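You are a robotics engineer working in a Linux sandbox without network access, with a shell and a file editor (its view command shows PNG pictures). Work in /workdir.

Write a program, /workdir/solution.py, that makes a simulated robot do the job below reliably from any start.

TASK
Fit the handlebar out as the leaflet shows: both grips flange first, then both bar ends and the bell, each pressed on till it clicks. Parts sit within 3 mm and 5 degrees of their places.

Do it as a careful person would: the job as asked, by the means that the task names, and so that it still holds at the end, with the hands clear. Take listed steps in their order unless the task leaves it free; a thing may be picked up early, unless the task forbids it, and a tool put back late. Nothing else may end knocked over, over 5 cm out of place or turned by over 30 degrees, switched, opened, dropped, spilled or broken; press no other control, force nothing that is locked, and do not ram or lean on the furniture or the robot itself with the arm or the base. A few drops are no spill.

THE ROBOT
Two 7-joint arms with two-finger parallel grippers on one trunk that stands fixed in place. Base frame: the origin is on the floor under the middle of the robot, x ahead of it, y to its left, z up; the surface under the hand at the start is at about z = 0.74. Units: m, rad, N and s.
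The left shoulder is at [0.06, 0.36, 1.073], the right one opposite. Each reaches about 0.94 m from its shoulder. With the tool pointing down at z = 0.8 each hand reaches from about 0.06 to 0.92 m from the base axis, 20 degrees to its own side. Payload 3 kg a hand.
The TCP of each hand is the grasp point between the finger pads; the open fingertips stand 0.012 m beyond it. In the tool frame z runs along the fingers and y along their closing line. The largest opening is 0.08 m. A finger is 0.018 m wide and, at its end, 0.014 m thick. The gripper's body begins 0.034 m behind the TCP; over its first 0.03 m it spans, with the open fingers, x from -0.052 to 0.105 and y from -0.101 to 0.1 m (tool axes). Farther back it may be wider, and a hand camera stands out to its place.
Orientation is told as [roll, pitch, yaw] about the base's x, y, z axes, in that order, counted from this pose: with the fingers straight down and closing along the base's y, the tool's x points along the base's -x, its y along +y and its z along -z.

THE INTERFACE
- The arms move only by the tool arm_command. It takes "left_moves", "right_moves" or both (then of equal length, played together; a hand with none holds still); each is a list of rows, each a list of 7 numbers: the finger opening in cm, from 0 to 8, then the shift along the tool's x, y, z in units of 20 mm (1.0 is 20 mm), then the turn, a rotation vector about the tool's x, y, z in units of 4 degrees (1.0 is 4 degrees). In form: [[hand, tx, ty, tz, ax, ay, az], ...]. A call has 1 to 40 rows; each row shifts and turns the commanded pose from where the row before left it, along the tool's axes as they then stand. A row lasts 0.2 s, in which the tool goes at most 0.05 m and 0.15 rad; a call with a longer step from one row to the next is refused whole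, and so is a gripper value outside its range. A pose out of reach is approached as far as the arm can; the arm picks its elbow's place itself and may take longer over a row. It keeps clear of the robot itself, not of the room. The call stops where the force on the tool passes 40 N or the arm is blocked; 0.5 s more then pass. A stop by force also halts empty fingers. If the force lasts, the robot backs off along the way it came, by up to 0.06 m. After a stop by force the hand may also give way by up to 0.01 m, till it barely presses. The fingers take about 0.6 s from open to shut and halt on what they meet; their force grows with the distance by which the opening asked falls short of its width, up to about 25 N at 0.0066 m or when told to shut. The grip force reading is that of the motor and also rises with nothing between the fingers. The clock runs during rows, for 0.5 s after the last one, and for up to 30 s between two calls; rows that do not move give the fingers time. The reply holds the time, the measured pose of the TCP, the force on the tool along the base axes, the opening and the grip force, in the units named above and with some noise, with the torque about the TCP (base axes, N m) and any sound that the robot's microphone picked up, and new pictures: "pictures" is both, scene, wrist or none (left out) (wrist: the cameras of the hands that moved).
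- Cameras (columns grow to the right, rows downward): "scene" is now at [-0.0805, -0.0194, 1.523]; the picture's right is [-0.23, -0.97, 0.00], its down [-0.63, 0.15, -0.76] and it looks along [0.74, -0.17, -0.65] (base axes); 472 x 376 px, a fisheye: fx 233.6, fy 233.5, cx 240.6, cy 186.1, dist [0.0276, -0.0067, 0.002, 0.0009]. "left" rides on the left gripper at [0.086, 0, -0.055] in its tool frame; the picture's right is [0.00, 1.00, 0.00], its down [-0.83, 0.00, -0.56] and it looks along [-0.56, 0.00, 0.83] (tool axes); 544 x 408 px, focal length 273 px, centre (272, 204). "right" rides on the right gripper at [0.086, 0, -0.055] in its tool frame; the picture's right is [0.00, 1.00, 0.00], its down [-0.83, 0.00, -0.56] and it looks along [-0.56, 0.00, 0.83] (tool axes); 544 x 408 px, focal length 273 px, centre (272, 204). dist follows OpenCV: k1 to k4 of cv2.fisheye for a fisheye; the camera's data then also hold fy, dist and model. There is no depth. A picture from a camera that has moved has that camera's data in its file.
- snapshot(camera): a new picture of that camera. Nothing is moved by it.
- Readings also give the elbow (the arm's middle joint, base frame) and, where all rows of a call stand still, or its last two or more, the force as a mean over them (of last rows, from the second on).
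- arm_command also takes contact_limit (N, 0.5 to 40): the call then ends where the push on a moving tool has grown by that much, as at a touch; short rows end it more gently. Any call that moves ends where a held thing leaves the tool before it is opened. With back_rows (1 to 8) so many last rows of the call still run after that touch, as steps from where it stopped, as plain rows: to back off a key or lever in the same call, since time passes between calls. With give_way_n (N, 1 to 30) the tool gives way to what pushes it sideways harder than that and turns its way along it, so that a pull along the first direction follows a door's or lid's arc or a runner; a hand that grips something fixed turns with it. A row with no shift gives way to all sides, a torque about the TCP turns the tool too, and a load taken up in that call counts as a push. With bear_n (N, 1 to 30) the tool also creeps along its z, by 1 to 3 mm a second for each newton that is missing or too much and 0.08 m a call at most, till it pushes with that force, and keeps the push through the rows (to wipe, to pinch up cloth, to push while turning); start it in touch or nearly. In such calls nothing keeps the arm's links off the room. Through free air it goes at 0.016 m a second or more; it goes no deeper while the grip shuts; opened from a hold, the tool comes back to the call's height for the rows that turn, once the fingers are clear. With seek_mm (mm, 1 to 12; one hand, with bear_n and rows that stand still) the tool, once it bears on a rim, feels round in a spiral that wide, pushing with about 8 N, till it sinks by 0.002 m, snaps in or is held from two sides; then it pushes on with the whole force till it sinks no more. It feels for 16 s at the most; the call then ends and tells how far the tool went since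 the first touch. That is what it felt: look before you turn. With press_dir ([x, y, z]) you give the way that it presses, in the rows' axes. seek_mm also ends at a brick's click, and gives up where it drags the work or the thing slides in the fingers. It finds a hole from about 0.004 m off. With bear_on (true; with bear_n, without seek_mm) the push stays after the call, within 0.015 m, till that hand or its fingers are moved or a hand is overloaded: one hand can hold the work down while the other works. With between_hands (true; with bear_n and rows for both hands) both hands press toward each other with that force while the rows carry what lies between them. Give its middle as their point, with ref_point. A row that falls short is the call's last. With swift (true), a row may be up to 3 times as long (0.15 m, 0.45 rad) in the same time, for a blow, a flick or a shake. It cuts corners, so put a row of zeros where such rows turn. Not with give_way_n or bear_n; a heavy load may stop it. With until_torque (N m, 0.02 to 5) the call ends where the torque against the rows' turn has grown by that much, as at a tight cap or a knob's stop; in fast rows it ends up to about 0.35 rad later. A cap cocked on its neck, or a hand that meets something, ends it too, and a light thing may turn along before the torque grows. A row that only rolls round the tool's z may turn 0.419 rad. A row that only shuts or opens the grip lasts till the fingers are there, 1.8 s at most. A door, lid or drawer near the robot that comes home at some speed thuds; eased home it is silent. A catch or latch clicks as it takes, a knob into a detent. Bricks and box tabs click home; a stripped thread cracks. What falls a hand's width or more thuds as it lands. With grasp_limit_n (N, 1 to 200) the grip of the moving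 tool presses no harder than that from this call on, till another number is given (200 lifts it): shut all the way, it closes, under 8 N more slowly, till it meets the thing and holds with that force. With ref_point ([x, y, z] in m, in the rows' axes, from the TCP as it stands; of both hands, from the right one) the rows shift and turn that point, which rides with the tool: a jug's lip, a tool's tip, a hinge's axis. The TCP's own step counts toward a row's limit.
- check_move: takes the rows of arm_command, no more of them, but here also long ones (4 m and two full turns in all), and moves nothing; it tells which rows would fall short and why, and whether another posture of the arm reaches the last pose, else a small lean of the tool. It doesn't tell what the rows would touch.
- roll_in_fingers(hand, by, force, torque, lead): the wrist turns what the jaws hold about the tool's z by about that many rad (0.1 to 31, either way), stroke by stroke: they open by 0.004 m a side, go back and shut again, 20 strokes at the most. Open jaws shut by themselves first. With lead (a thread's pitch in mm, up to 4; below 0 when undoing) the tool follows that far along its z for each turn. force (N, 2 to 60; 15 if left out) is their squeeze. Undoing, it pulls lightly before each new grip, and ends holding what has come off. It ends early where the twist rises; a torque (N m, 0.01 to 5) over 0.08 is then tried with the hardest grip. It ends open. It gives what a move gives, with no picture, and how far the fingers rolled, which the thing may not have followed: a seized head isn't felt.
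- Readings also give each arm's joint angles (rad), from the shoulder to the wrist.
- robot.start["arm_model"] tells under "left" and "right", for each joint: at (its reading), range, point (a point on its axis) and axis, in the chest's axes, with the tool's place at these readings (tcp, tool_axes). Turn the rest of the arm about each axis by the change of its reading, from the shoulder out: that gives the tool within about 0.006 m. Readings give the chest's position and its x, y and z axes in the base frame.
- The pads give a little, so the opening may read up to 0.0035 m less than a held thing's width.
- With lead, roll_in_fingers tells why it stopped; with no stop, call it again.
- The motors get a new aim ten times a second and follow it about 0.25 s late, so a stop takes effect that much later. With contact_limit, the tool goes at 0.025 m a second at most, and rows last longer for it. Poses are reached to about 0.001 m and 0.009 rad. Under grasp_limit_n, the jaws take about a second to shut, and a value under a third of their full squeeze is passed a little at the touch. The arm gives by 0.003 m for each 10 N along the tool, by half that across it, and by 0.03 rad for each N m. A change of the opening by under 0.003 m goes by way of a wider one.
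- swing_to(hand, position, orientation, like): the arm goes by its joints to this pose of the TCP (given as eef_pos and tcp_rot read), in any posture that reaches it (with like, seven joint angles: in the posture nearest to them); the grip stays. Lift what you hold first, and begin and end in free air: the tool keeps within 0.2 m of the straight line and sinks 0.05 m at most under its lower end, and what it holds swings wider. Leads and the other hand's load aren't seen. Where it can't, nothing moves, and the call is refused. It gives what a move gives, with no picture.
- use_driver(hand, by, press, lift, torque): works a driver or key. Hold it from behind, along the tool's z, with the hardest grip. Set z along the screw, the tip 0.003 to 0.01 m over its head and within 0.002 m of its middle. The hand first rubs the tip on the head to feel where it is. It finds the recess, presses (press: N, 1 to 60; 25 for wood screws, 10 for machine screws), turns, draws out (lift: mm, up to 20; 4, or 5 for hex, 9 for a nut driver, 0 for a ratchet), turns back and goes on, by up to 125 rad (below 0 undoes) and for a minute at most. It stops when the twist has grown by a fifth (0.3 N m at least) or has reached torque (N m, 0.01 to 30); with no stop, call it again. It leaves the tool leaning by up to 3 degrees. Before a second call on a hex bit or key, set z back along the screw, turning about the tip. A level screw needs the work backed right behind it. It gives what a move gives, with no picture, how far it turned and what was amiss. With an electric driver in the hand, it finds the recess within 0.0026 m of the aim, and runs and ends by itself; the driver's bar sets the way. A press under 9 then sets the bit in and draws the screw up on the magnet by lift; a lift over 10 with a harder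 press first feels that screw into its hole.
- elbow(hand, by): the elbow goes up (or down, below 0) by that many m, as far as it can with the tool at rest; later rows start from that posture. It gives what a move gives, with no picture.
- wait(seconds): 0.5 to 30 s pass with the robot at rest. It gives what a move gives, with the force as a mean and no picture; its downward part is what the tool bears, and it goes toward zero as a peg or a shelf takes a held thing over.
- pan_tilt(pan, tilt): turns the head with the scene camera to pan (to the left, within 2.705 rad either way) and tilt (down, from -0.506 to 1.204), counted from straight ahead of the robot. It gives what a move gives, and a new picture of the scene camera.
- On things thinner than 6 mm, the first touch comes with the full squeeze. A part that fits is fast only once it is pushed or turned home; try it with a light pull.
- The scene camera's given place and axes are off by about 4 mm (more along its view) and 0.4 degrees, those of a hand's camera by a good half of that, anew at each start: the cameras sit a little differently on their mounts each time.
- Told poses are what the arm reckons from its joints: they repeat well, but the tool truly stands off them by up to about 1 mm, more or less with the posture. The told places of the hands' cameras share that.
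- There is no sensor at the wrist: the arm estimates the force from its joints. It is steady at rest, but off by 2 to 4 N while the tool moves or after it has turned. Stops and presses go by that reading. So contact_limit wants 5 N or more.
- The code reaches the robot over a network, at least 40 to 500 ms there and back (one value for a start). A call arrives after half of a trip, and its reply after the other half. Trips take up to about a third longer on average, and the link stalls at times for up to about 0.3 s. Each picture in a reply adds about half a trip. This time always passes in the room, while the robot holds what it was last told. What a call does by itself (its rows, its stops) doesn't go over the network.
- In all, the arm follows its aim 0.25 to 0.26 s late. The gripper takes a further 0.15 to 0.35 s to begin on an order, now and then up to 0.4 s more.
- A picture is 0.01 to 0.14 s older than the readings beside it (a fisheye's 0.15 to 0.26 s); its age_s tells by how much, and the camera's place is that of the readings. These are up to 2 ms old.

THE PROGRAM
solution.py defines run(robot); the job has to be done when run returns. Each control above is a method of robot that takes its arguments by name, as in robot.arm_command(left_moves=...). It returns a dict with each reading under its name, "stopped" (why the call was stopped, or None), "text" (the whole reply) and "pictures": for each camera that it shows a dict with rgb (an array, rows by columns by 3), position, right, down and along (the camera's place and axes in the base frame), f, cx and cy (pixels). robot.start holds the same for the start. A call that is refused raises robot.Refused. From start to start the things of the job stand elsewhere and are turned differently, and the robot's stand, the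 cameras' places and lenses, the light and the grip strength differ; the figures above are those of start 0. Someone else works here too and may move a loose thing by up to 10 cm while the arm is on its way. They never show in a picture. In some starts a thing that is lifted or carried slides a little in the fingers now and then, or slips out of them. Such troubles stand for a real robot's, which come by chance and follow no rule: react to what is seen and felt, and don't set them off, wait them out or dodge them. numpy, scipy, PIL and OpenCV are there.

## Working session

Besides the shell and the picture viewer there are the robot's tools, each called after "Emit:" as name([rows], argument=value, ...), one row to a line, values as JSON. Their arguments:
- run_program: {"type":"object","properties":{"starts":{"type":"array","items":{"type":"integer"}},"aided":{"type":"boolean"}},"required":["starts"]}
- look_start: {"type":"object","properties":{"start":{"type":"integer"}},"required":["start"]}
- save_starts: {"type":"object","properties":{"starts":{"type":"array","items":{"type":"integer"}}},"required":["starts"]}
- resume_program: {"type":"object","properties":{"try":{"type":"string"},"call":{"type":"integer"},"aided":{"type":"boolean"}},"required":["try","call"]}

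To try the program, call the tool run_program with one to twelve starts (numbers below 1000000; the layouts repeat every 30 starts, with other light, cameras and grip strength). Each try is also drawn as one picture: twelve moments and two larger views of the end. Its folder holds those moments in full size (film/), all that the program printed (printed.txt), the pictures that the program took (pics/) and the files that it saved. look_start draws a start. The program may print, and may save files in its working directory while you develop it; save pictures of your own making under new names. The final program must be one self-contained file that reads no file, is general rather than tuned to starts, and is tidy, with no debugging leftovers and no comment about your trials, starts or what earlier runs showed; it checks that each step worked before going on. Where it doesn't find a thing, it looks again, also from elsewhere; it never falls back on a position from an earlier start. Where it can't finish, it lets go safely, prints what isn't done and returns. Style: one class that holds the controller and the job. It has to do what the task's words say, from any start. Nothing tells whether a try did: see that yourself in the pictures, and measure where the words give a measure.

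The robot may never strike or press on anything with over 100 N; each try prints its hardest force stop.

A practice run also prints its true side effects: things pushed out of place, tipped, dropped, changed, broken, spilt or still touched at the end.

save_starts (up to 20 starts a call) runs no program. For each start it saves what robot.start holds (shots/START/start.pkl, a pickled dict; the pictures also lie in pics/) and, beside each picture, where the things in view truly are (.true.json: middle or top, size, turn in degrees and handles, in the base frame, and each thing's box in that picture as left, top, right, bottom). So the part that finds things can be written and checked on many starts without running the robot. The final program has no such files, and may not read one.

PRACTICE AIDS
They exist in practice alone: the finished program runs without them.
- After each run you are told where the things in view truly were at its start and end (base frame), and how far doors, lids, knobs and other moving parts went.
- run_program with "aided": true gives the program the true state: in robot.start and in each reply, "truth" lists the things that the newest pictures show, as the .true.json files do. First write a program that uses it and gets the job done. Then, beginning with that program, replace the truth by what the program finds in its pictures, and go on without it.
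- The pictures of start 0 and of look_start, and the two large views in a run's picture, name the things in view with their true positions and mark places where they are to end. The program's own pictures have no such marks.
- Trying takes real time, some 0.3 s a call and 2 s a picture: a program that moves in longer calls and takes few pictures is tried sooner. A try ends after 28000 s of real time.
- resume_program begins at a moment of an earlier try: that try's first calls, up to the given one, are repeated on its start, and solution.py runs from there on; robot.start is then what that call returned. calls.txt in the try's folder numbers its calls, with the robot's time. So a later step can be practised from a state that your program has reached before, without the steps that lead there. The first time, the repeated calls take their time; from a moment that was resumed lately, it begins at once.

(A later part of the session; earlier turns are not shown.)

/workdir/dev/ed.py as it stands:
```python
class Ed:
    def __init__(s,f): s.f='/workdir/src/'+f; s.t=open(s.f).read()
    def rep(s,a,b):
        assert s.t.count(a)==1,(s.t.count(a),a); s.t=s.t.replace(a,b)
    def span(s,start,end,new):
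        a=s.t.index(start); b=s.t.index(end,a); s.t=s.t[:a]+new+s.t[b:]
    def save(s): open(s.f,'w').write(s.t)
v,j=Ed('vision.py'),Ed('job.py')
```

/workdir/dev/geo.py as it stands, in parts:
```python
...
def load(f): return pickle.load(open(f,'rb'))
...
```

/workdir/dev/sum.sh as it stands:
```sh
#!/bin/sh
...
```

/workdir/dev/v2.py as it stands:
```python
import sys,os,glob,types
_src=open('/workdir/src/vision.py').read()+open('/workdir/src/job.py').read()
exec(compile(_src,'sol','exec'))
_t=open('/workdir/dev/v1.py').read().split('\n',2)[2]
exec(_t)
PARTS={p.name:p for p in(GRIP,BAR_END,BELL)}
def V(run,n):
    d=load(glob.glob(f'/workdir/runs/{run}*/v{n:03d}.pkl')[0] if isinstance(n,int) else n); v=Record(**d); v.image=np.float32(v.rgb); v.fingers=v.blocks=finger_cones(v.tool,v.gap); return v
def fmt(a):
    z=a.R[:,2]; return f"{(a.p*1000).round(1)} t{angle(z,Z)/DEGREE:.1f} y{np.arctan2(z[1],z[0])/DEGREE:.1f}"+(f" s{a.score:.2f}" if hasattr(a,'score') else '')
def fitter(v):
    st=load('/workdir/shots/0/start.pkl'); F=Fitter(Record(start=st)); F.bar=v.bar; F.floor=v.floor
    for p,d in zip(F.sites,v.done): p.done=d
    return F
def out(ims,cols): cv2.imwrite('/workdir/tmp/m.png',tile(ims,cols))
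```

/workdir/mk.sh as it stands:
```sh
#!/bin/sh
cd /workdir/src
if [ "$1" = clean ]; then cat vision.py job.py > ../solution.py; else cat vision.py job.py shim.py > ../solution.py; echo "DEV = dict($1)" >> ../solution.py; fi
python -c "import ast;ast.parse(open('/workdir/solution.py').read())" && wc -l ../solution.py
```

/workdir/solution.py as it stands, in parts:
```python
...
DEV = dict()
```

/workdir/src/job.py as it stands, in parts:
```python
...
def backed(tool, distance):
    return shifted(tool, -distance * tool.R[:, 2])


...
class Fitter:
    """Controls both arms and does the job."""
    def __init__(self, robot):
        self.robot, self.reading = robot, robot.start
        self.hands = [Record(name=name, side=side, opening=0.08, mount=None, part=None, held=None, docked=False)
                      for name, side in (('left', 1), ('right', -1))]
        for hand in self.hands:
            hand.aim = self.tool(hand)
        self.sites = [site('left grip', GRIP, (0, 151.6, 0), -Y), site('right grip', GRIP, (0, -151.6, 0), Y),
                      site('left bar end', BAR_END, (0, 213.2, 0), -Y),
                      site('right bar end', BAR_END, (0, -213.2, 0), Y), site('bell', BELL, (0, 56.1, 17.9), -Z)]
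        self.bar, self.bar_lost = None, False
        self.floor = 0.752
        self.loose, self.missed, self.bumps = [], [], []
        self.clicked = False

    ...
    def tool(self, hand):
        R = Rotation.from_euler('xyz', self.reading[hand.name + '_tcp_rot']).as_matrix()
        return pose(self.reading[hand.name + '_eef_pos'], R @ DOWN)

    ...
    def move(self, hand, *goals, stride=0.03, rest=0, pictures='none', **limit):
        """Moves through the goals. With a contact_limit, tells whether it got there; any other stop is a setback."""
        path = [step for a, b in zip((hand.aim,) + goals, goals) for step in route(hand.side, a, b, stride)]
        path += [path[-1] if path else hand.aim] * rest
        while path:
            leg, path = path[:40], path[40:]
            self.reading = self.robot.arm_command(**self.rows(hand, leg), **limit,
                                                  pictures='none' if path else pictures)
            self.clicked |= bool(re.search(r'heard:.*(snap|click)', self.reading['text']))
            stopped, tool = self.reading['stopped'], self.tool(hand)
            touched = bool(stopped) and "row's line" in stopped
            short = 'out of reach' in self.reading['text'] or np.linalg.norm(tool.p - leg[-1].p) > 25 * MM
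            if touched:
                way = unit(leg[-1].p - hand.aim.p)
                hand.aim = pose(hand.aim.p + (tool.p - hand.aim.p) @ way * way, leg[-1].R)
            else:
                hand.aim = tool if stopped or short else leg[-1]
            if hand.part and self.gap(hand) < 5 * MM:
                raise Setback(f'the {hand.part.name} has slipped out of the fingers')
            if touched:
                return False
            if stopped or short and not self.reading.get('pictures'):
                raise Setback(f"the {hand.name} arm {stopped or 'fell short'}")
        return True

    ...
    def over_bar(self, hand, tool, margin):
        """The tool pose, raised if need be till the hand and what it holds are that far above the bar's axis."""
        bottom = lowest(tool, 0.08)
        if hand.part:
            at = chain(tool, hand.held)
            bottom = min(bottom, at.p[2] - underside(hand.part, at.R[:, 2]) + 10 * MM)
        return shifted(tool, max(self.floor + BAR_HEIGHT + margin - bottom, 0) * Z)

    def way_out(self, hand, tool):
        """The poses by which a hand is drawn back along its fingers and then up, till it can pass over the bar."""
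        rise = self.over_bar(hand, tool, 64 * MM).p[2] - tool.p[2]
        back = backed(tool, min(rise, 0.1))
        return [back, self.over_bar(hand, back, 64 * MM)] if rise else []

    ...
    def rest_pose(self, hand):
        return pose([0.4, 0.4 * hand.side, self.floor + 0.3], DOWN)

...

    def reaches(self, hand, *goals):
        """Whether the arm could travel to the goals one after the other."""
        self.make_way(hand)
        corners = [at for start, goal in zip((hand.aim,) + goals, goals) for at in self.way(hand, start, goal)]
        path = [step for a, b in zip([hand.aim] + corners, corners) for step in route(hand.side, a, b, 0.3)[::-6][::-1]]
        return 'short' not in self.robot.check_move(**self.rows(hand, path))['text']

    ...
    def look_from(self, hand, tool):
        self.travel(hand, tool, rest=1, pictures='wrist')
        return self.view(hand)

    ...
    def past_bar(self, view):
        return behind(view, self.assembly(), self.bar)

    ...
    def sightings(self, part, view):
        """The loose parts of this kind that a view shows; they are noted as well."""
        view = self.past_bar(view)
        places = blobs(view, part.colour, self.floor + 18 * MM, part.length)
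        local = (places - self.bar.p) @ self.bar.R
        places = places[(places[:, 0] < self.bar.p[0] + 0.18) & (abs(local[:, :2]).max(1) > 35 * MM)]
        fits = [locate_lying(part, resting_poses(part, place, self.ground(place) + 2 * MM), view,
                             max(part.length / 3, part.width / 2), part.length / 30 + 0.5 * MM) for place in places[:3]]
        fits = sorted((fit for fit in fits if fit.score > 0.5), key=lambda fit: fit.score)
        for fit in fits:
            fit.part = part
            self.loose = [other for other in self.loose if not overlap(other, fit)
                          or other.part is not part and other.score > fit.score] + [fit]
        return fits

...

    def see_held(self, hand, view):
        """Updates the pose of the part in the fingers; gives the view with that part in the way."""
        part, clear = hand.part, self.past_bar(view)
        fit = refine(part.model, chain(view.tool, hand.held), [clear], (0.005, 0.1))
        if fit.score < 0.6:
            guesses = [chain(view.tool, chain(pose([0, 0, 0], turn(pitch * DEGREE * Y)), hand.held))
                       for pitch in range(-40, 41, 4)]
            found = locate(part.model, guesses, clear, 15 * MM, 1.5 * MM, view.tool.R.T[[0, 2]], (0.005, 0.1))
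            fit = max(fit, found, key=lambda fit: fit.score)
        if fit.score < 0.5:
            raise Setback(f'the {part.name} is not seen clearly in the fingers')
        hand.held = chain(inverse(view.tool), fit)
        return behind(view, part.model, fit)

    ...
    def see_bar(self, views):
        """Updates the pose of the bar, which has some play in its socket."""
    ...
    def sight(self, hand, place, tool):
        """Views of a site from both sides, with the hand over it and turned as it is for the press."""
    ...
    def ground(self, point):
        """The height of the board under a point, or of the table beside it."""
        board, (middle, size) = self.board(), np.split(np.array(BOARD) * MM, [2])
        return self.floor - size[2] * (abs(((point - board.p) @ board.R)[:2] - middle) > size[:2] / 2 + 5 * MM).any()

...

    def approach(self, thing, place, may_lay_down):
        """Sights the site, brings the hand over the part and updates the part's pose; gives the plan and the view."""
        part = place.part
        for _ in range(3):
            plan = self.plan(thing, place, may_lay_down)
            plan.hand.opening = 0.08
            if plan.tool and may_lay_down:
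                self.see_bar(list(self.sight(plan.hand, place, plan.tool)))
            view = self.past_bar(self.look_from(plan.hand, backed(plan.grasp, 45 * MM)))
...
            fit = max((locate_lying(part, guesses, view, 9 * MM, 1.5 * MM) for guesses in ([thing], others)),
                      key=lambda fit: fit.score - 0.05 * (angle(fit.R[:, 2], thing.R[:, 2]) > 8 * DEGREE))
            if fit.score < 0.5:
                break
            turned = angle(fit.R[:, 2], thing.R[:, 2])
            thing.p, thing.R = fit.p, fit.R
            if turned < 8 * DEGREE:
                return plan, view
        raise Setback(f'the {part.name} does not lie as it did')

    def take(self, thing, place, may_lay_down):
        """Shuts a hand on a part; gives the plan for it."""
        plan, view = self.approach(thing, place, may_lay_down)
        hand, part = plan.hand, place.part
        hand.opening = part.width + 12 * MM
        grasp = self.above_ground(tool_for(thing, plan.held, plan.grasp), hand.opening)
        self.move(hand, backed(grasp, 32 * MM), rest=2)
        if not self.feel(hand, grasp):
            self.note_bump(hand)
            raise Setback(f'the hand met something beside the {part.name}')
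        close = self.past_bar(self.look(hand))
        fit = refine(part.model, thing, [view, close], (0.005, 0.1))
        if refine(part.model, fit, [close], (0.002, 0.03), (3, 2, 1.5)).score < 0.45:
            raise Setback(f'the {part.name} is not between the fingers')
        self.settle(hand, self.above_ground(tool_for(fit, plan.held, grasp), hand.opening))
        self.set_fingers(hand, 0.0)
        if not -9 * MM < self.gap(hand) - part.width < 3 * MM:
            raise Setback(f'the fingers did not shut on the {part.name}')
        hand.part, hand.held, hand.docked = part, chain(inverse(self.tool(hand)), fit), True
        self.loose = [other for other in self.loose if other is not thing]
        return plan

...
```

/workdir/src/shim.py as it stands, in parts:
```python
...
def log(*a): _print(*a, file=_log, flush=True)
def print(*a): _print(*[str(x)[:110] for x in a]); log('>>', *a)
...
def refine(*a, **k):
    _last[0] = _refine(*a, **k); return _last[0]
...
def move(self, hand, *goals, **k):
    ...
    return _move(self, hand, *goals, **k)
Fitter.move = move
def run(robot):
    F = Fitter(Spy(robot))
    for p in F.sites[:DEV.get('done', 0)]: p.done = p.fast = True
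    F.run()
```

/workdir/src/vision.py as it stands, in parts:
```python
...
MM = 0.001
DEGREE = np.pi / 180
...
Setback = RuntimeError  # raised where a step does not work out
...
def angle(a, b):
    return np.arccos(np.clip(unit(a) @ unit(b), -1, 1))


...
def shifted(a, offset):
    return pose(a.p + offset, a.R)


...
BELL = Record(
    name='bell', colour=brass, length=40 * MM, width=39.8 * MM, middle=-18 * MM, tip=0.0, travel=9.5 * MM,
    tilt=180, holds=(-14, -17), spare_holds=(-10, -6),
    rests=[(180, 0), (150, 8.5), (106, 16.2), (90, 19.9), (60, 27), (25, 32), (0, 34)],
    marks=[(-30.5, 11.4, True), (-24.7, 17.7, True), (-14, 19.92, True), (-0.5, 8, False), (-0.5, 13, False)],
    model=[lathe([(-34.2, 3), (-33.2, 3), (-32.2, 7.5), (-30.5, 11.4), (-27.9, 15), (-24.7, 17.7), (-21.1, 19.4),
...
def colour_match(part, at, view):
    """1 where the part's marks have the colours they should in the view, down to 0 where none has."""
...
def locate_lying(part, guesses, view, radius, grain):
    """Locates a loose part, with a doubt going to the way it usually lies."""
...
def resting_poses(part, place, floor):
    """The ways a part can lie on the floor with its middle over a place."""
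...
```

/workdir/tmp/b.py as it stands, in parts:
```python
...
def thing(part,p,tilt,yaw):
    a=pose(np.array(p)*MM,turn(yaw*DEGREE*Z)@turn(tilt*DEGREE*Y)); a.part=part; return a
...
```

```bash
cd /workdir && cat > tmp/d.py <<'E'
exec(open('/workdir/dev/v2.py').read())
for d in sorted(glob.glob('/workdir/runs/02[45]_*')):
    L=open(d+'/log.txt').read().split('\n'); k=[i for i,l in enumerate(L) if 'inspect' in l and 'right bar end' in l][-1]
    ns=[]; 
    for i in range(k,len(L)):
        l=L[i]
        if l.startswith('  = find '): ns=[int([x for x in L[:i] if x.startswith('#') and ' pic ' in x][-1].split()[0][1:])]
        elif ns and l.startswith('#') and ' pic ' in l and float(l.split('[')[1].split(']')[0].split()[2])<830 and 'g80' in l: ns.append(int(l.split()[0][1:]))
        elif '= approach' in l or '>>' in l: break
    print(d[-12:],ns); vs=[V('',f'{d}/v{n:03d}.pkl') for n in ns]; F=fitter(vs[0]); vs=[F.past_bar(v) for v in vs]
    fs=F.sightings(BELL,vs[0]); thing=max(fs,key=lambda f:f.score); print('   find',fmt(thing))
    for i in range(1,len(vs)):
        view=vs[i]; others=resting_poses(BELL,thing.p+BELL.middle*thing.R[:,2],F.ground(thing.p))
        fits=[locate_lying(BELL,g,view,9*MM,1.5*MM) for g in ([thing],others)]
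        joint=[refine(BELL.model,f,vs[:i+1],(0.01,0.3)) for f in fits+[thing]]
        print('   single',[fmt(f) for f in fits]); print('   joint ',[fmt(f) for f in joint]); thing=max(joint,key=lambda f:f.score)
E
python tmp/d.py 2>&1 | cut -c1-190
```

```text
024_start113 [127, 131]
   find [496.6 275.  737.7] t156.6 y2.2 s0.79
   single ['[494.6 272.2 746.7] t153.2 y-22.9 s0.65', '[487.7 267.5 747.2] t149.1 y-94.9 s0.68']
   joint  ['[494.4 274.6 746.7] t155.5 y-6.2 s0.66', '[489.4 268.2 746.1] t153.3 y-82.9 s0.59', '[494.2 275.2 746.8] t156.0 y-1.7 s0.72']
/024_start53 [121, 125, 129]
   find [491.7 276.3 734.1] t176.4 y105.4 s0.82
   single ['[491.3 270.8 744.3] t163.3 y-47.0 s0.61', '[486.6 267.2 746.4] t149.7 y-103.8 s0.65']
   joint  ['[491.  270.2 744.6] t161.9 y-56.8 s0.57', '[486.5 266.4 746.9] t146.2 y-103.7 s0.66', '[491.2 279.2 737.5] t164.5 y91.1 s0.47']
   single ['[490.7 265.5 747.7] t142.6 y-78.5 s0.66', '[494.4 275.1 746.8] t155.6 y-0.7 s0.78']
   joint  ['[489.2 265.4 748.4] t140.5 y-85.1 s0.62', '[494.3 275.  746.7] t155.9 y-1.6 s0.79', '[488.7 266.1 747.6] t144.9 y-89.1 s0.59']
/024_start83 [119, 123, 127, 131]
   find [490.2 276.8 734.1] t174.0 y99.2 s0.82
   single ['[491.9 278.3 743.5] t167.5 y80.9 s0.53', '[490.3 276.5 744.2] t173.4 y93.6 s0.60']
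   joint  ['[490.9 275.9 746. ] t166.7 y13.4 s0.63', '[490.8 275.5 746.2] t166.8 y6.2 s0.64', '[490.3 276.8 736.9] t173.5 y72.4 s0.49']
   single ['[494.1 275.4 746.7] t156.0 y-0.6 s0.82', '[494.1 275.4 746.6] t156.0 y-0.6 s0.82']
   joint  ['[494.5 275.1 746.4] t155.1 y-0.8 s0.71', '[494.4 275.1 746.4] t155.2 y-0.8 s0.73', '[494.2 275.2 746.4] t156.0 y-0.9 s0.73']
   single ['[494.6 275.  746.4] t155.9 y-0.2 s0.86', '[501.3 267.1 753.3] t112.1 y-29.1 s0.60']
   joint  ['[494.2 275.3 746.6] t156.1 y-0.5 s0.76', '[500.2 270.4 752.7] t119.4 y-21.7 s0.54', '[494.2 275.3 746.6] t156.1 y-0.5 s0.76']
025_start113 [124, 128, 132, 142]
   find [495.6 277.6 736.5] t156.5 y28.3 s0.79
   single ['[494.4 273.3 741.8] t154.6 y8.2 s0.48', '[494.  275.2 746.6] t156.1 y-1.6 s0.71']
   joint  ['[494.  275.  746.5] t156.1 y-1.4 s0.74', '[494.  275.  746.5] t156.1 y-1.6 s0.72', '[491.2 274.6 739.4] t172.4 y-7.9 s0.41']
   single ['[494.7 274.7 745.9] t155.0 y-1.3 s0.69', '[500.1 267.4 755. ] t107.6 y-32.7 s0.72']
   joint  ['[494.1 275.  746.3] t155.7 y-0.9 s0.74', '[499.5 268.6 753.5] t115.6 y-29.5 s0.47', '[494.1 275.  746.3] t155.7 y-0.9 s0.73']
   single ['[494.1 275.  747. ] t156.1 y0.3 s0.67', '[494.1 275.  747. ] t156.1 y0.4 s0.67']
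   joint  ['[494.1 275.  746.3] t155.9 y-0.9 s0.74', '[494.1 275.  746.3] t155.9 y-0.8 s0.74', '[494.1 275.  746.3] t155.9 y-0.8 s0.74']
025_start143 [125, 129, 133]
   find [489.9 274.9 734.9] t178.4 y148.2 s0.75
   single ['[483.2 260.  733.3] t161.2 y-107.7 s0.56', '[494.  275.1 746.7] t156.3 y-0.2 s0.80']
   joint  ['[483.  260.4 734. ] t160.1 y-112.5 s0.42', '[494.  275.1 746.7] t156.3 y-0.4 s0.77', '[490.4 274.2 740.1] t175.8 y-33.9 s0.49']
   single ['[494.  275.  746.4] t155.5 y-1.0 s0.68', '[494.  274.9 746.4] t155.5 y-1.1 s0.68']
   joint  ['[494.  274.8 746.4] t156.0 y-0.9 s0.72', '[494.  274.8 746.4] t156.0 y-1.0 s0.72', '[494.  274.8 746.4] t156.0 y-0.9 s0.72']
025_start173 [140, 144, 148]
   find [488.5 275.  741.2] t176.4 y176.2 s0.74
   single ['[483.9 266.8 738.5] t163.4 y-178.4 s0.53', '[494.  275.9 746.7] t156.0 y-0.5 s0.78']
   joint  ['[483.2 267.3 738.9] t160.4 y175.9 s0.41', '[493.9 275.7 746.4] t156.3 y-0.6 s0.74', '[487.3 273.8 745. ] t172.4 y-118.3 s0.52']
   single ['[495.1 276.  746.4] t153.5 y0.0 s0.62', '[502.8 274.1 756.4] t101.2 y-4.9 s0.68']
   joint  ['[493.9 275.6 746.2] t156.3 y-0.9 s0.72', '[501.4 273.5 755.2] t108.8 y-8.9 s0.51', '[493.9 275.6 746.2] t156.3 y-1.0 s0.72']
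025_start203 [155, 159, 163, 167]
   find [488.  275.5 741.8] t177.0 y-163.6 s0.75
   single ['[492.1 275.8 744.2] t167.0 y9.8 s0.54', '[494.4 275.7 745.4] t156.3 y2.4 s0.68']
   joint  ['[494.2 275.7 745.5] t156.3 y2.2 s0.75', '[494.2 275.7 745.5] t156.3 y2.2 s0.76', '[491.2 276.  745.1] t167.4 y8.1 s0.60']
   single ['[493.9 274.8 747.1] t156.2 y1.2 s0.79', '[493.9 274.8 747.1] t156.3 y1.1 s0.78']
   joint  ['[493.5 274.2 747.2] t156.0 y-4.0 s0.66', '[493.5 274.2 747.2] t156.2 y-4.1 s0.67', '[493.5 274.2 747.2] t156.2 y-4.1 s0.66']
   single ['[494.2 274.8 747. ] t156.3 y0.1 s0.72', '[502.3 274.  755.2] t110.2 y-2.9 s0.71']
   joint  ['[494.1 274.7 747.1] t156.1 y-0.4 s0.65', '[502.5 272.9 754.7] t110.7 y-8.0 s0.52', '[494.  274.7 747.1] t156.1 y-0.4 s0.66']
/025_start53 [128, 132, 136]
   find [491.6 274.4 734.3] t177.7 y-132.3 s0.79
   single ['[488.7 268.6 731. ] t175.9 y-131.0 s0.37', '[494.3 275.  746.7] t155.8 y-0.5 s0.74']
   joint  ['[491.2 272.6 739.2] t168.3 y-77.5 s0.36', '[494.2 275.  746.7] t155.9 y-0.7 s0.73', '[490.4 273.1 737.6] t171.5 y-110.6 s0.46']
   single ['[493.9 275.1 747.1] t154.9 y1.1 s0.69', '[501.5 269.5 755.2] t108.7 y-23.1 s0.70']
   joint  ['[494.3 275.1 746.7] t155.7 y-0.1 s0.69', '[502.3 271.6 754.2] t112.6 y-15.5 s0.46', '[494.3 275.1 746.7] t155.7 y-0.1 s0.69']
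/025_start83 [121, 125, 129, 137]
   find [490.6 274.4 734.4] t178.5 y-158.5 s0.77
   single ['[490.  271.1 735.5] t177.2 y-70.6 s0.35', '[494.3 275.4 746.7] t156.1 y0.3 s0.75']
   joint  ['[490.4 273.5 741.3] t173.1 y-61.8 s0.45', '[494.3 275.3 746.7] t156.0 y0.4 s0.73', '[489.6 275.  738.2] t178.0 y86.9 s0.46']
   single ['[495.8 275.8 746.8] t153.2 y0.4 s0.60', '[498.1 278.3 748.2] t140.8 y18.8 s0.66']
   joint  ['[494.2 275.3 746.8] t156.3 y-0.3 s0.73', '[494.2 275.3 746.7] t156.2 y-0.3 s0.74', '[494.2 275.3 746.8] t156.3 y-0.4 s0.72']
   single ['[494.7 275.3 746.6] t155.9 y-0.5 s0.78', '[494.7 275.3 746.6] t155.9 y-0.5 s0.80']
   joint  ['[494.4 275.3 746.7] t156.1 y-0.2 s0.76', '[494.4 275.3 746.7] t156.1 y-0.2 s0.77', '[494.4 275.3 746.7] t156.1 y-0.2 s0.77']
```

```bash
cd /workdir && cat > tmp/e.py <<'E'
exec(open('/workdir/dev/ed.py').read())
j.rep('''        for fit in fits:
            fit.part = part
''','''        for fit in fits:
            fit.part, fit.views = part, [view]
''')
j.rep('''        fit.part = part
        return fit
''','''        fit.part, fit.views = part, clear
        return fit
''')
j.span('''    def approach(self''','''    def take(self''','''    def approach(self, thing, place, may_lay_down):
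        """Sights the site, then brings a hand over the part till its pose is sure; gives the plan."""
        for _ in range(3):
            plan, axis = self.plan(thing, place, may_lay_down), thing.R[:, 2]
            plan.hand.opening = 0.08
            if plan.tool and may_lay_down:
                self.see_bar(list(self.sight(plan.hand, place, plan.tool)))
            self.see_loose(thing, self.look_from(plan.hand, backed(plan.grasp, 45 * MM)))
            if angle(axis, thing.R[:, 2]) < 8 * DEGREE:
                return plan
        raise Setback(f'the {place.part.name} does not lie still')

''')
j.rep('''    def see_held(self, hand, view):''','''    def see_loose(self, thing, view):
        """Updates the pose of a loose part from a new view, and from the earlier ones unless it has moved since."""
        part, view = thing.part, self.past_bar(view)
        others = resting_poses(part, thing.p + part.middle * thing.R[:, 2], self.ground(thing.p))
        fits = [locate_lying(part, guesses, view, 9 * MM, 1.5 * MM) for guesses in ([thing], others)]
        alone = max(fits, key=lambda fit: fit.score - 0.05 * (angle(fit.R[:, 2], thing.R[:, 2]) > 8 * DEGREE))
        joint = max((refine(part.model, start, thing.views + [view], (0.01, 0.3)) for start in fits + [thing]),
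                    key=lambda fit: fit.score * colour_match(part, fit, view))
        moved = joint.score * colour_match(part, joint, view) < alone.score - 0.12
        fit, views = (alone, [view]) if moved else (joint, thing.views + [view])
        if min(alone.score + 0.03, fit.score) < 0.5:
            raise Setback(f'the {part.name} does not lie where it did')
        thing.p, thing.R, thing.views = fit.p, fit.R, views

    def see_held(self, hand, view):''')
j.rep("if min(alone.score + 0.03, fit.score) < 0.5:","if alone.score < 0.5:")
j.rep('''        plan, view = self.approach(thing, place, may_lay_down)''','''        plan = self.approach(thing, place, may_lay_down)''')
j.rep('''thing, [view, close], (0.005, 0.1))''','''thing, thing.views + [close], (0.005, 0.1))''')
j.rep('''        self.hands = [Record(name=name, side=side, opening=0.08, mount=None, part=None, held=None, docked=False)
                      for name, side in (('left', 1), ('right', -1))]''','''        self.hands = [Record(name=name, side=side, opening=0.08, mount=None, part=None, held=None, docked=False,
                             stuck=False) for name, side in (('left', 1), ('right', -1))]''')
j.rep('''            if stopped or short and not self.reading.get('pictures'):
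''','''            if stopped or short and not self.reading.get('pictures'):
                hand.stuck = True
''')
j.rep('''    def reaches(self, hand, *goals):''','''    def untangle(self, hand):
        """Lifts a hand clear and swings it to its rest, with the arm in the posture that it began in."""
        with suppress(Setback):
            self.move(hand, *self.way_out(hand, hand.aim))
            self.move(hand, shifted(hand.aim, 60 * MM * Z))
        hand.stuck = False
        if self.over_bar(hand, hand.aim, 55 * MM).p[2] == hand.aim.p[2]:
            self.reading = self.robot.swing_to(hand=hand.name, position=self.rest_pose(hand).p.tolist(),
                                               orientation=[0, 0, 0], like=self.robot.start[hand.name + '_joint angles'])
            hand.aim = self.tool(hand)

    def reaches(self, hand, *goals):''')
j.rep('''        for hand in self.hands:
            if hand.part and not hand.docked and''','''        for hand in self.hands:
            if hand.stuck and not hand.docked:
                self.untangle(hand)
            if hand.part and not hand.docked and''')
s=Ed('shim.py')
s.rep('''Fitter.move = move
''','''Fitter.move = move
_lu = Fitter.line_up
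def line_up(self, hand, place, tool):
    _lu(self, hand, place, tool)
    if place.name in DEV.get('stuck', ()) and not hasattr(place, 'was'):
        place.was = hand.stuck = True; raise Setback('made stuck')
Fitter.line_up = line_up
''')
j.save(); s.save()
E
python tmp/e.py; python - <<'E'
import pickle
s=pickle.load(open('/workdir/shots/0/start.pkl','rb')); print([k for k in s if 'joint' in k], s['left_joint angles'] if 'left_joint angles' in s else None)
E
./mk.sh "stuck=('left grip','right bar end','bell')"
```

```text
['left_joint angles', 'right_joint angles'] [0.202, -0.237, 0.129, 2.162, 0.031, 1.213, 0.316]
1304 ../solution.py
```

Emit:
run_program(starts=[83,173], aided=true)

```text
start 83: the program ran to its end; ended at 498 s after 236 calls; force stops 0; side effects: none; picture: runs/026_start83/film.png
truly, at the start (base frame, m): orange handlebar grip middle [0.586, 0.2, 0.775], turned -24.0 degrees; black bar end middle [0.586, 0.348, 0.775], turned -90.0 degrees; orange handlebar grip middle [0.586, -0.14, 0.775], turned -152.0 degrees; black bar end middle [0.586, -0.287, 0.775], turned -90.0 degrees; brass bell middle [0.488, 0.275, 0.761], turned 13.0 degrees; silver handlebar middle [0.726, 0.03, 0.828], turned -90.0 degrees; handlebar kit board middle [0.666, 0.03, 0.766], turned -90.0 degrees
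truly, at the end (base frame, m): orange handlebar grip middle [0.727, 0.182, 0.877], turned 178.0 degrees; orange handlebar grip middle [0.724, -0.122, 0.877], turned 0.0 degrees; black bar end middle [0.723, -0.179, 0.877], turned 0.0 degrees; brass bell middle [0.726, 0.086, 0.911], turned 4.0 degrees
left grip: made stuck
right bar end: made stuck
bell: made stuck
All five parts are on.

start 173: the program ran to its end; ended at 611 s after 274 calls; force stops 0; side effects: none; picture: runs/026_start173/film.png
truly, at the start (base frame, m): orange handlebar grip middle [0.586, 0.2, 0.775], turned -24.0 degrees; black bar end middle [0.586, 0.348, 0.775], turned -90.0 degrees; orange handlebar grip middle [0.586, -0.14, 0.775], turned -152.0 degrees; black bar end middle [0.586, -0.287, 0.775], turned -90.0 degrees; brass bell middle [0.488, 0.275, 0.761], turned 13.0 degrees; silver handlebar middle [0.726, 0.03, 0.828], turned -90.0 degrees; handlebar kit board middle [0.666, 0.03, 0.766], turned -90.0 degrees
truly, at the end (base frame, m): orange handlebar grip middle [0.725, 0.182, 0.877], turned 180.0 degrees; orange handlebar grip middle [0.725, -0.122, 0.877], turned 180.0 degrees; black bar end middle [0.725, -0.18, 0.877], turned 162.0 degrees; brass bell middle [0.725, 0.086, 0.911], turned -44.0 degrees
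left grip: made stuck
left grip: the grip has slipped out of the fingers
right bar end: made stuck
bell: made stuck
All five parts are on.
```

```bash
cd /workdir && grep -A9 "made stuck" runs/026_start83/log.txt | cut -c1-220 | head -36;  dev/sum.sh 026 150 | grep -v "L10.*TOUCH\|All five"
```

```text
>> left grip: made stuck
#18 t41 l n4 [726.5 308.1 955.2] [  0.1   0.6 -89.7] F [-0.7, -0.8, -1.4] g30.0  
#19 t42 l n2 [ 726.4  307.8 1015.6] [  0.1   0.6 -89.7] F [0.0, -1.3, -2.6] g30.0  
#20 t44 l n0 [ 400.2  399.8 1051.4] [0.1 0.2 0.1] F [-0.2, 0.3, -1.2] g30.0  
#21 t45 l n1 pic [ 400.3  399.8 1051.2] [0.1 0.2 0. ] F [-0.4, 0.4, -1.2] g30.0  
  = see_held (0.0s) [-0.3 -0.   3.8] t90.5 y-179.8 s0.77 world [ 400.6  399.8 1047.4] t89.7 y-0.2 T grip [ 400.  400. 1047.] t90 | grip [ 586. -140.  775.] t90
  = lay_tool (0.1s) [600.9  31.2 774.5] t180.0 y0.0 part [601.2  31.2 770.7] t89.5 y-0.2
#23 t50 l n21 [601.6  30.1 806.6] [-0.3 -0.5  0.1] F [-1.2, 0.7, -0.6] g30.0  
#24 t54 l n20 L6 [602.1  30.3 774.9] [-0.2 -0.6  0.2] F [-0.3, -0.4, 1.6] g30.0 stopped in row 19 (left hand): TOUCH 
#25 t56 l n5 L6 [601.9  30.3 774.7] [-0.1 -0.8  0.3] F [-2.0, 0.7, 1.6] g30.0 stopped in row 3 (left hand): TOUCH 
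--
>> right bar end: made stuck
#135 t276 r n4 [ 726.2 -218.7  951.7] [ 0.1 -0.5 90.1] F [-1.0, 0.2, -1.2] g30.2  
#136 t277 r n2 [ 725.9 -218.2 1011.8] [ 0.2 -0.5 90.1] F [-1.1, -0.4, -2.0] g30.2  
#137 t279 r n0 [ 399.8 -400.2 1052.1] [0. 0. 0.] F [-1.0, -1.2, -0.5] g30.2  
#138 t280 r n1 pic [ 400.1 -400.1 1052.3] [0. 0. 0.] F [-0.7, -1.3, -0.7] g30.2  
  = see_held (0.0s) [-10.   -0.    1.8] t89.4 y-179.9 s0.76 world [ 410.1 -400.1 1050.5] t90.6 y-0.1 T end [726. 240. 877.] t91 | end [ 413. -400. 1050.] t89
  = lay_tool (0.1s) [591.6 -20.  770. ] t180.0 y0.0 part [601.6 -20.  768.2] t90.6 y-0.1
#140 t285 r n21 [592.  -19.6 801.1] [ 0.  -0.1  0. ] F [-1.2, -1.8, -0.6] g30.2  
#141 t290 r n17 L6 [592.  -19.1 769.9] [ 0.  -0.1  0. ] F [1.0, 0.4, -0.4] g30.2 stopped in row 17 (right hand): TOUCH 
#142 t291 r n2 L6 [592.1 -19.1 769.9] [ 0.  -0.1  0. ] F [0.0, 0.1, 0.3] g30.2 stopped in row 2 (right hand): TOUCH 
--
>> bell: made stuck
#199 t422 l n2 [728.6  82.6 954.1] [ -0.3   9.8 -50.1] F [1.2, 1.8, -0.6] g38.8  
#200 t423 l n2 [ 728.5   83.1 1013.3] [ -0.3   9.9 -50.1] F [0.0, 1.5, -0.4] g38.8  
#201 t428 l n0 [ 399.6  400.3 1052. ] [ 0.   0.  -0.3] F [0.6, 1.3, 0.8] g38.8  
#202 t428 l n1 pic [ 399.7  400.3 1052.1] [ 0.   0.1 -0.3] F [0.5, 1.2, 0.7] g38.8  
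  = see_held (0.0s) [-3.3 -0.  20.3] t9.2 y-178.7 s0.88 world [ 402.9  400.3 1031.8] t171.0 y-1.6 T bell [ 400.  400. 1048.] t9
  = lay_tool (0.1s) [600.2  80.6 772.5] t170.0 y-179.8 part [600.   80.5 752. ] t179.1 y-166.3
#204 t433 l n20 [602.3  81.3 802.9] [-0.2  9.7  0.6] F [0.1, 1.5, 0.7] g38.8  
#205 t438 l n18 L6 [602.   81.3 771.8] [-0.2  9.8  0.7] F [-0.2, -0.1, -1.0] g38.8 stopped in row 18 (left hand): TOUCH 
#206 t439 l n2 L6 [602.   81.4 771.8] [-0.2  9.8  0.7] F [0.1, 0.1, 0.5] g38.8 stopped in row 2 (left hand): TOUCH 
== 026_start173
>> left grip: made stuck
#24 t58 l n20 L6 [599.9  31.1 776.4] [0.2 0.1 0. ] F [1.0, -1.6, 3.7] g29.9 stopped in row 17 (left hand): TOUCH 
#25 t59 l n5 L6 [599.9  31.  776.2] [0.2 0.  0.1] F [-1.7, 1.0, -1.3] g29.9 stopped in row 3 (left hand): TOUCH 
  = press (0.0s) left grip fast=False clicked=False
#56 t124 l n19 pic [670.3 278.2 911.2] [ -0.6   3.  -89.8] F [0.9, -1.0, -0.1] g0.0 stopped in row 11 (left hand): the held thing left the tool; the c
>> left grip: the grip has slipped out of the fingers
  = inspect (0.8s) left grip done=False none T grip [663. 231. 770.] t92 | grip [ 586. -140.  775.] t90
>> right bar end: made stuck
#170 t369 r n18 L6 [592.6 -18.6 771.1] [ 0.2 -0.4  0. ] F [0.3, 1.3, -1.1] g30.3 stopped in row 18 (right hand): TOUCH 
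#171 t370 r n3 L6 [592.6 -18.5 771.1] [ 0.2 -0.3  0. ] F [0.5, -0.5, 0.8] g30.3 stopped in row 3 (right hand): TOUCH 
>> bell: made stuck
#239 t528 l n20 L6 [601.9  81.1 781.5] [0.1 9.9 0.7] F [0.1, -1.4, 1.5] g37.6 stopped in row 17 (left hand): TOUCH 
#240 t530 l n5 L6 [601.9  81.2 781.6] [0.2 9.9 0.7] F [-0.4, 0.1, -1.3] g37.6 stopped in row 3 (left hand): TOUCH 
== 026_start83
>> left grip: made stuck
#24 t54 l n20 L6 [602.1  30.3 774.9] [-0.2 -0.6  0.2] F [-0.3, -0.4, 1.6] g30.0 stopped in row 19 (left hand): TOUCH 
#25 t56 l n5 L6 [601.9  30.3 774.7] [-0.1 -0.8  0.3] F [-2.0, 0.7, 1.6] g30.0 stopped in row 3 (left hand): TOUCH 
>> right bar end: made stuck
#141 t290 r n17 L6 [592.  -19.1 769.9] [ 0.  -0.1  0. ] F [1.0, 0.4, -0.4] g30.2 stopped in row 17 (right hand): TOUCH 
#142 t291 r n2 L6 [592.1 -19.1 769.9] [ 0.  -0.1  0. ] F [0.0, 0.1, 0.3] g30.2 stopped in row 2 (right hand): TOUCH 
>> bell: made stuck
#205 t438 l n18 L6 [602.   81.3 771.8] [-0.2  9.8  0.7] F [-0.2, -0.1, -1.0] g38.8 stopped in row 18 (left hand): TOUCH 
#206 t439 l n2 L6 [602.   81.4 771.8] [-0.2  9.8  0.7] F [0.1, 0.1, 0.5] g38.8 stopped in row 2 (left hand): TOUCH 
```

```bash
cd /workdir && cat mk.sh && wc -l src/*.py && cat dev/sum.sh && awk 'length>120{print FILENAME": "FNR": "length}' src/*.py
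```

```text
#!/bin/sh
cd /workdir/src
if [ "$1" = clean ]; then cat vision.py job.py > ../solution.py; else cat vision.py job.py shim.py > ../solution.py; echo "DEV = dict($1)" >> ../solution.py; fi
python -c "import ast;ast.parse(open('/workdir/solution.py').read())" && wc -l ../solution.py
  775 src/job.py
   95 src/shim.py
  433 src/vision.py
 1303 total
#!/bin/sh
for r in /workdir/runs/$1_*; do echo "== $(basename $r)"; grep -E "^>>|stopped|thud|short|fast=False|NEAR|done=False|RELAY|none T" $r/log.txt | grep -v "n2[78] L10.*TOUCH" | cut -c1-${2:-170}; done
src/job.py: 302: 121
src/shim.py: 12: 139
src/shim.py: 14: 139
src/shim.py: 24: 191
src/shim.py: 26: 538
src/shim.py: 42: 155
src/shim.py: 44: 193
src/shim.py: 45: 173
src/shim.py: 47: 135
src/shim.py: 48: 147
src/shim.py: 52: 260
src/shim.py: 54: 145
src/shim.py: 55: 172
src/shim.py: 70: 210
src/shim.py: 71: 188
```

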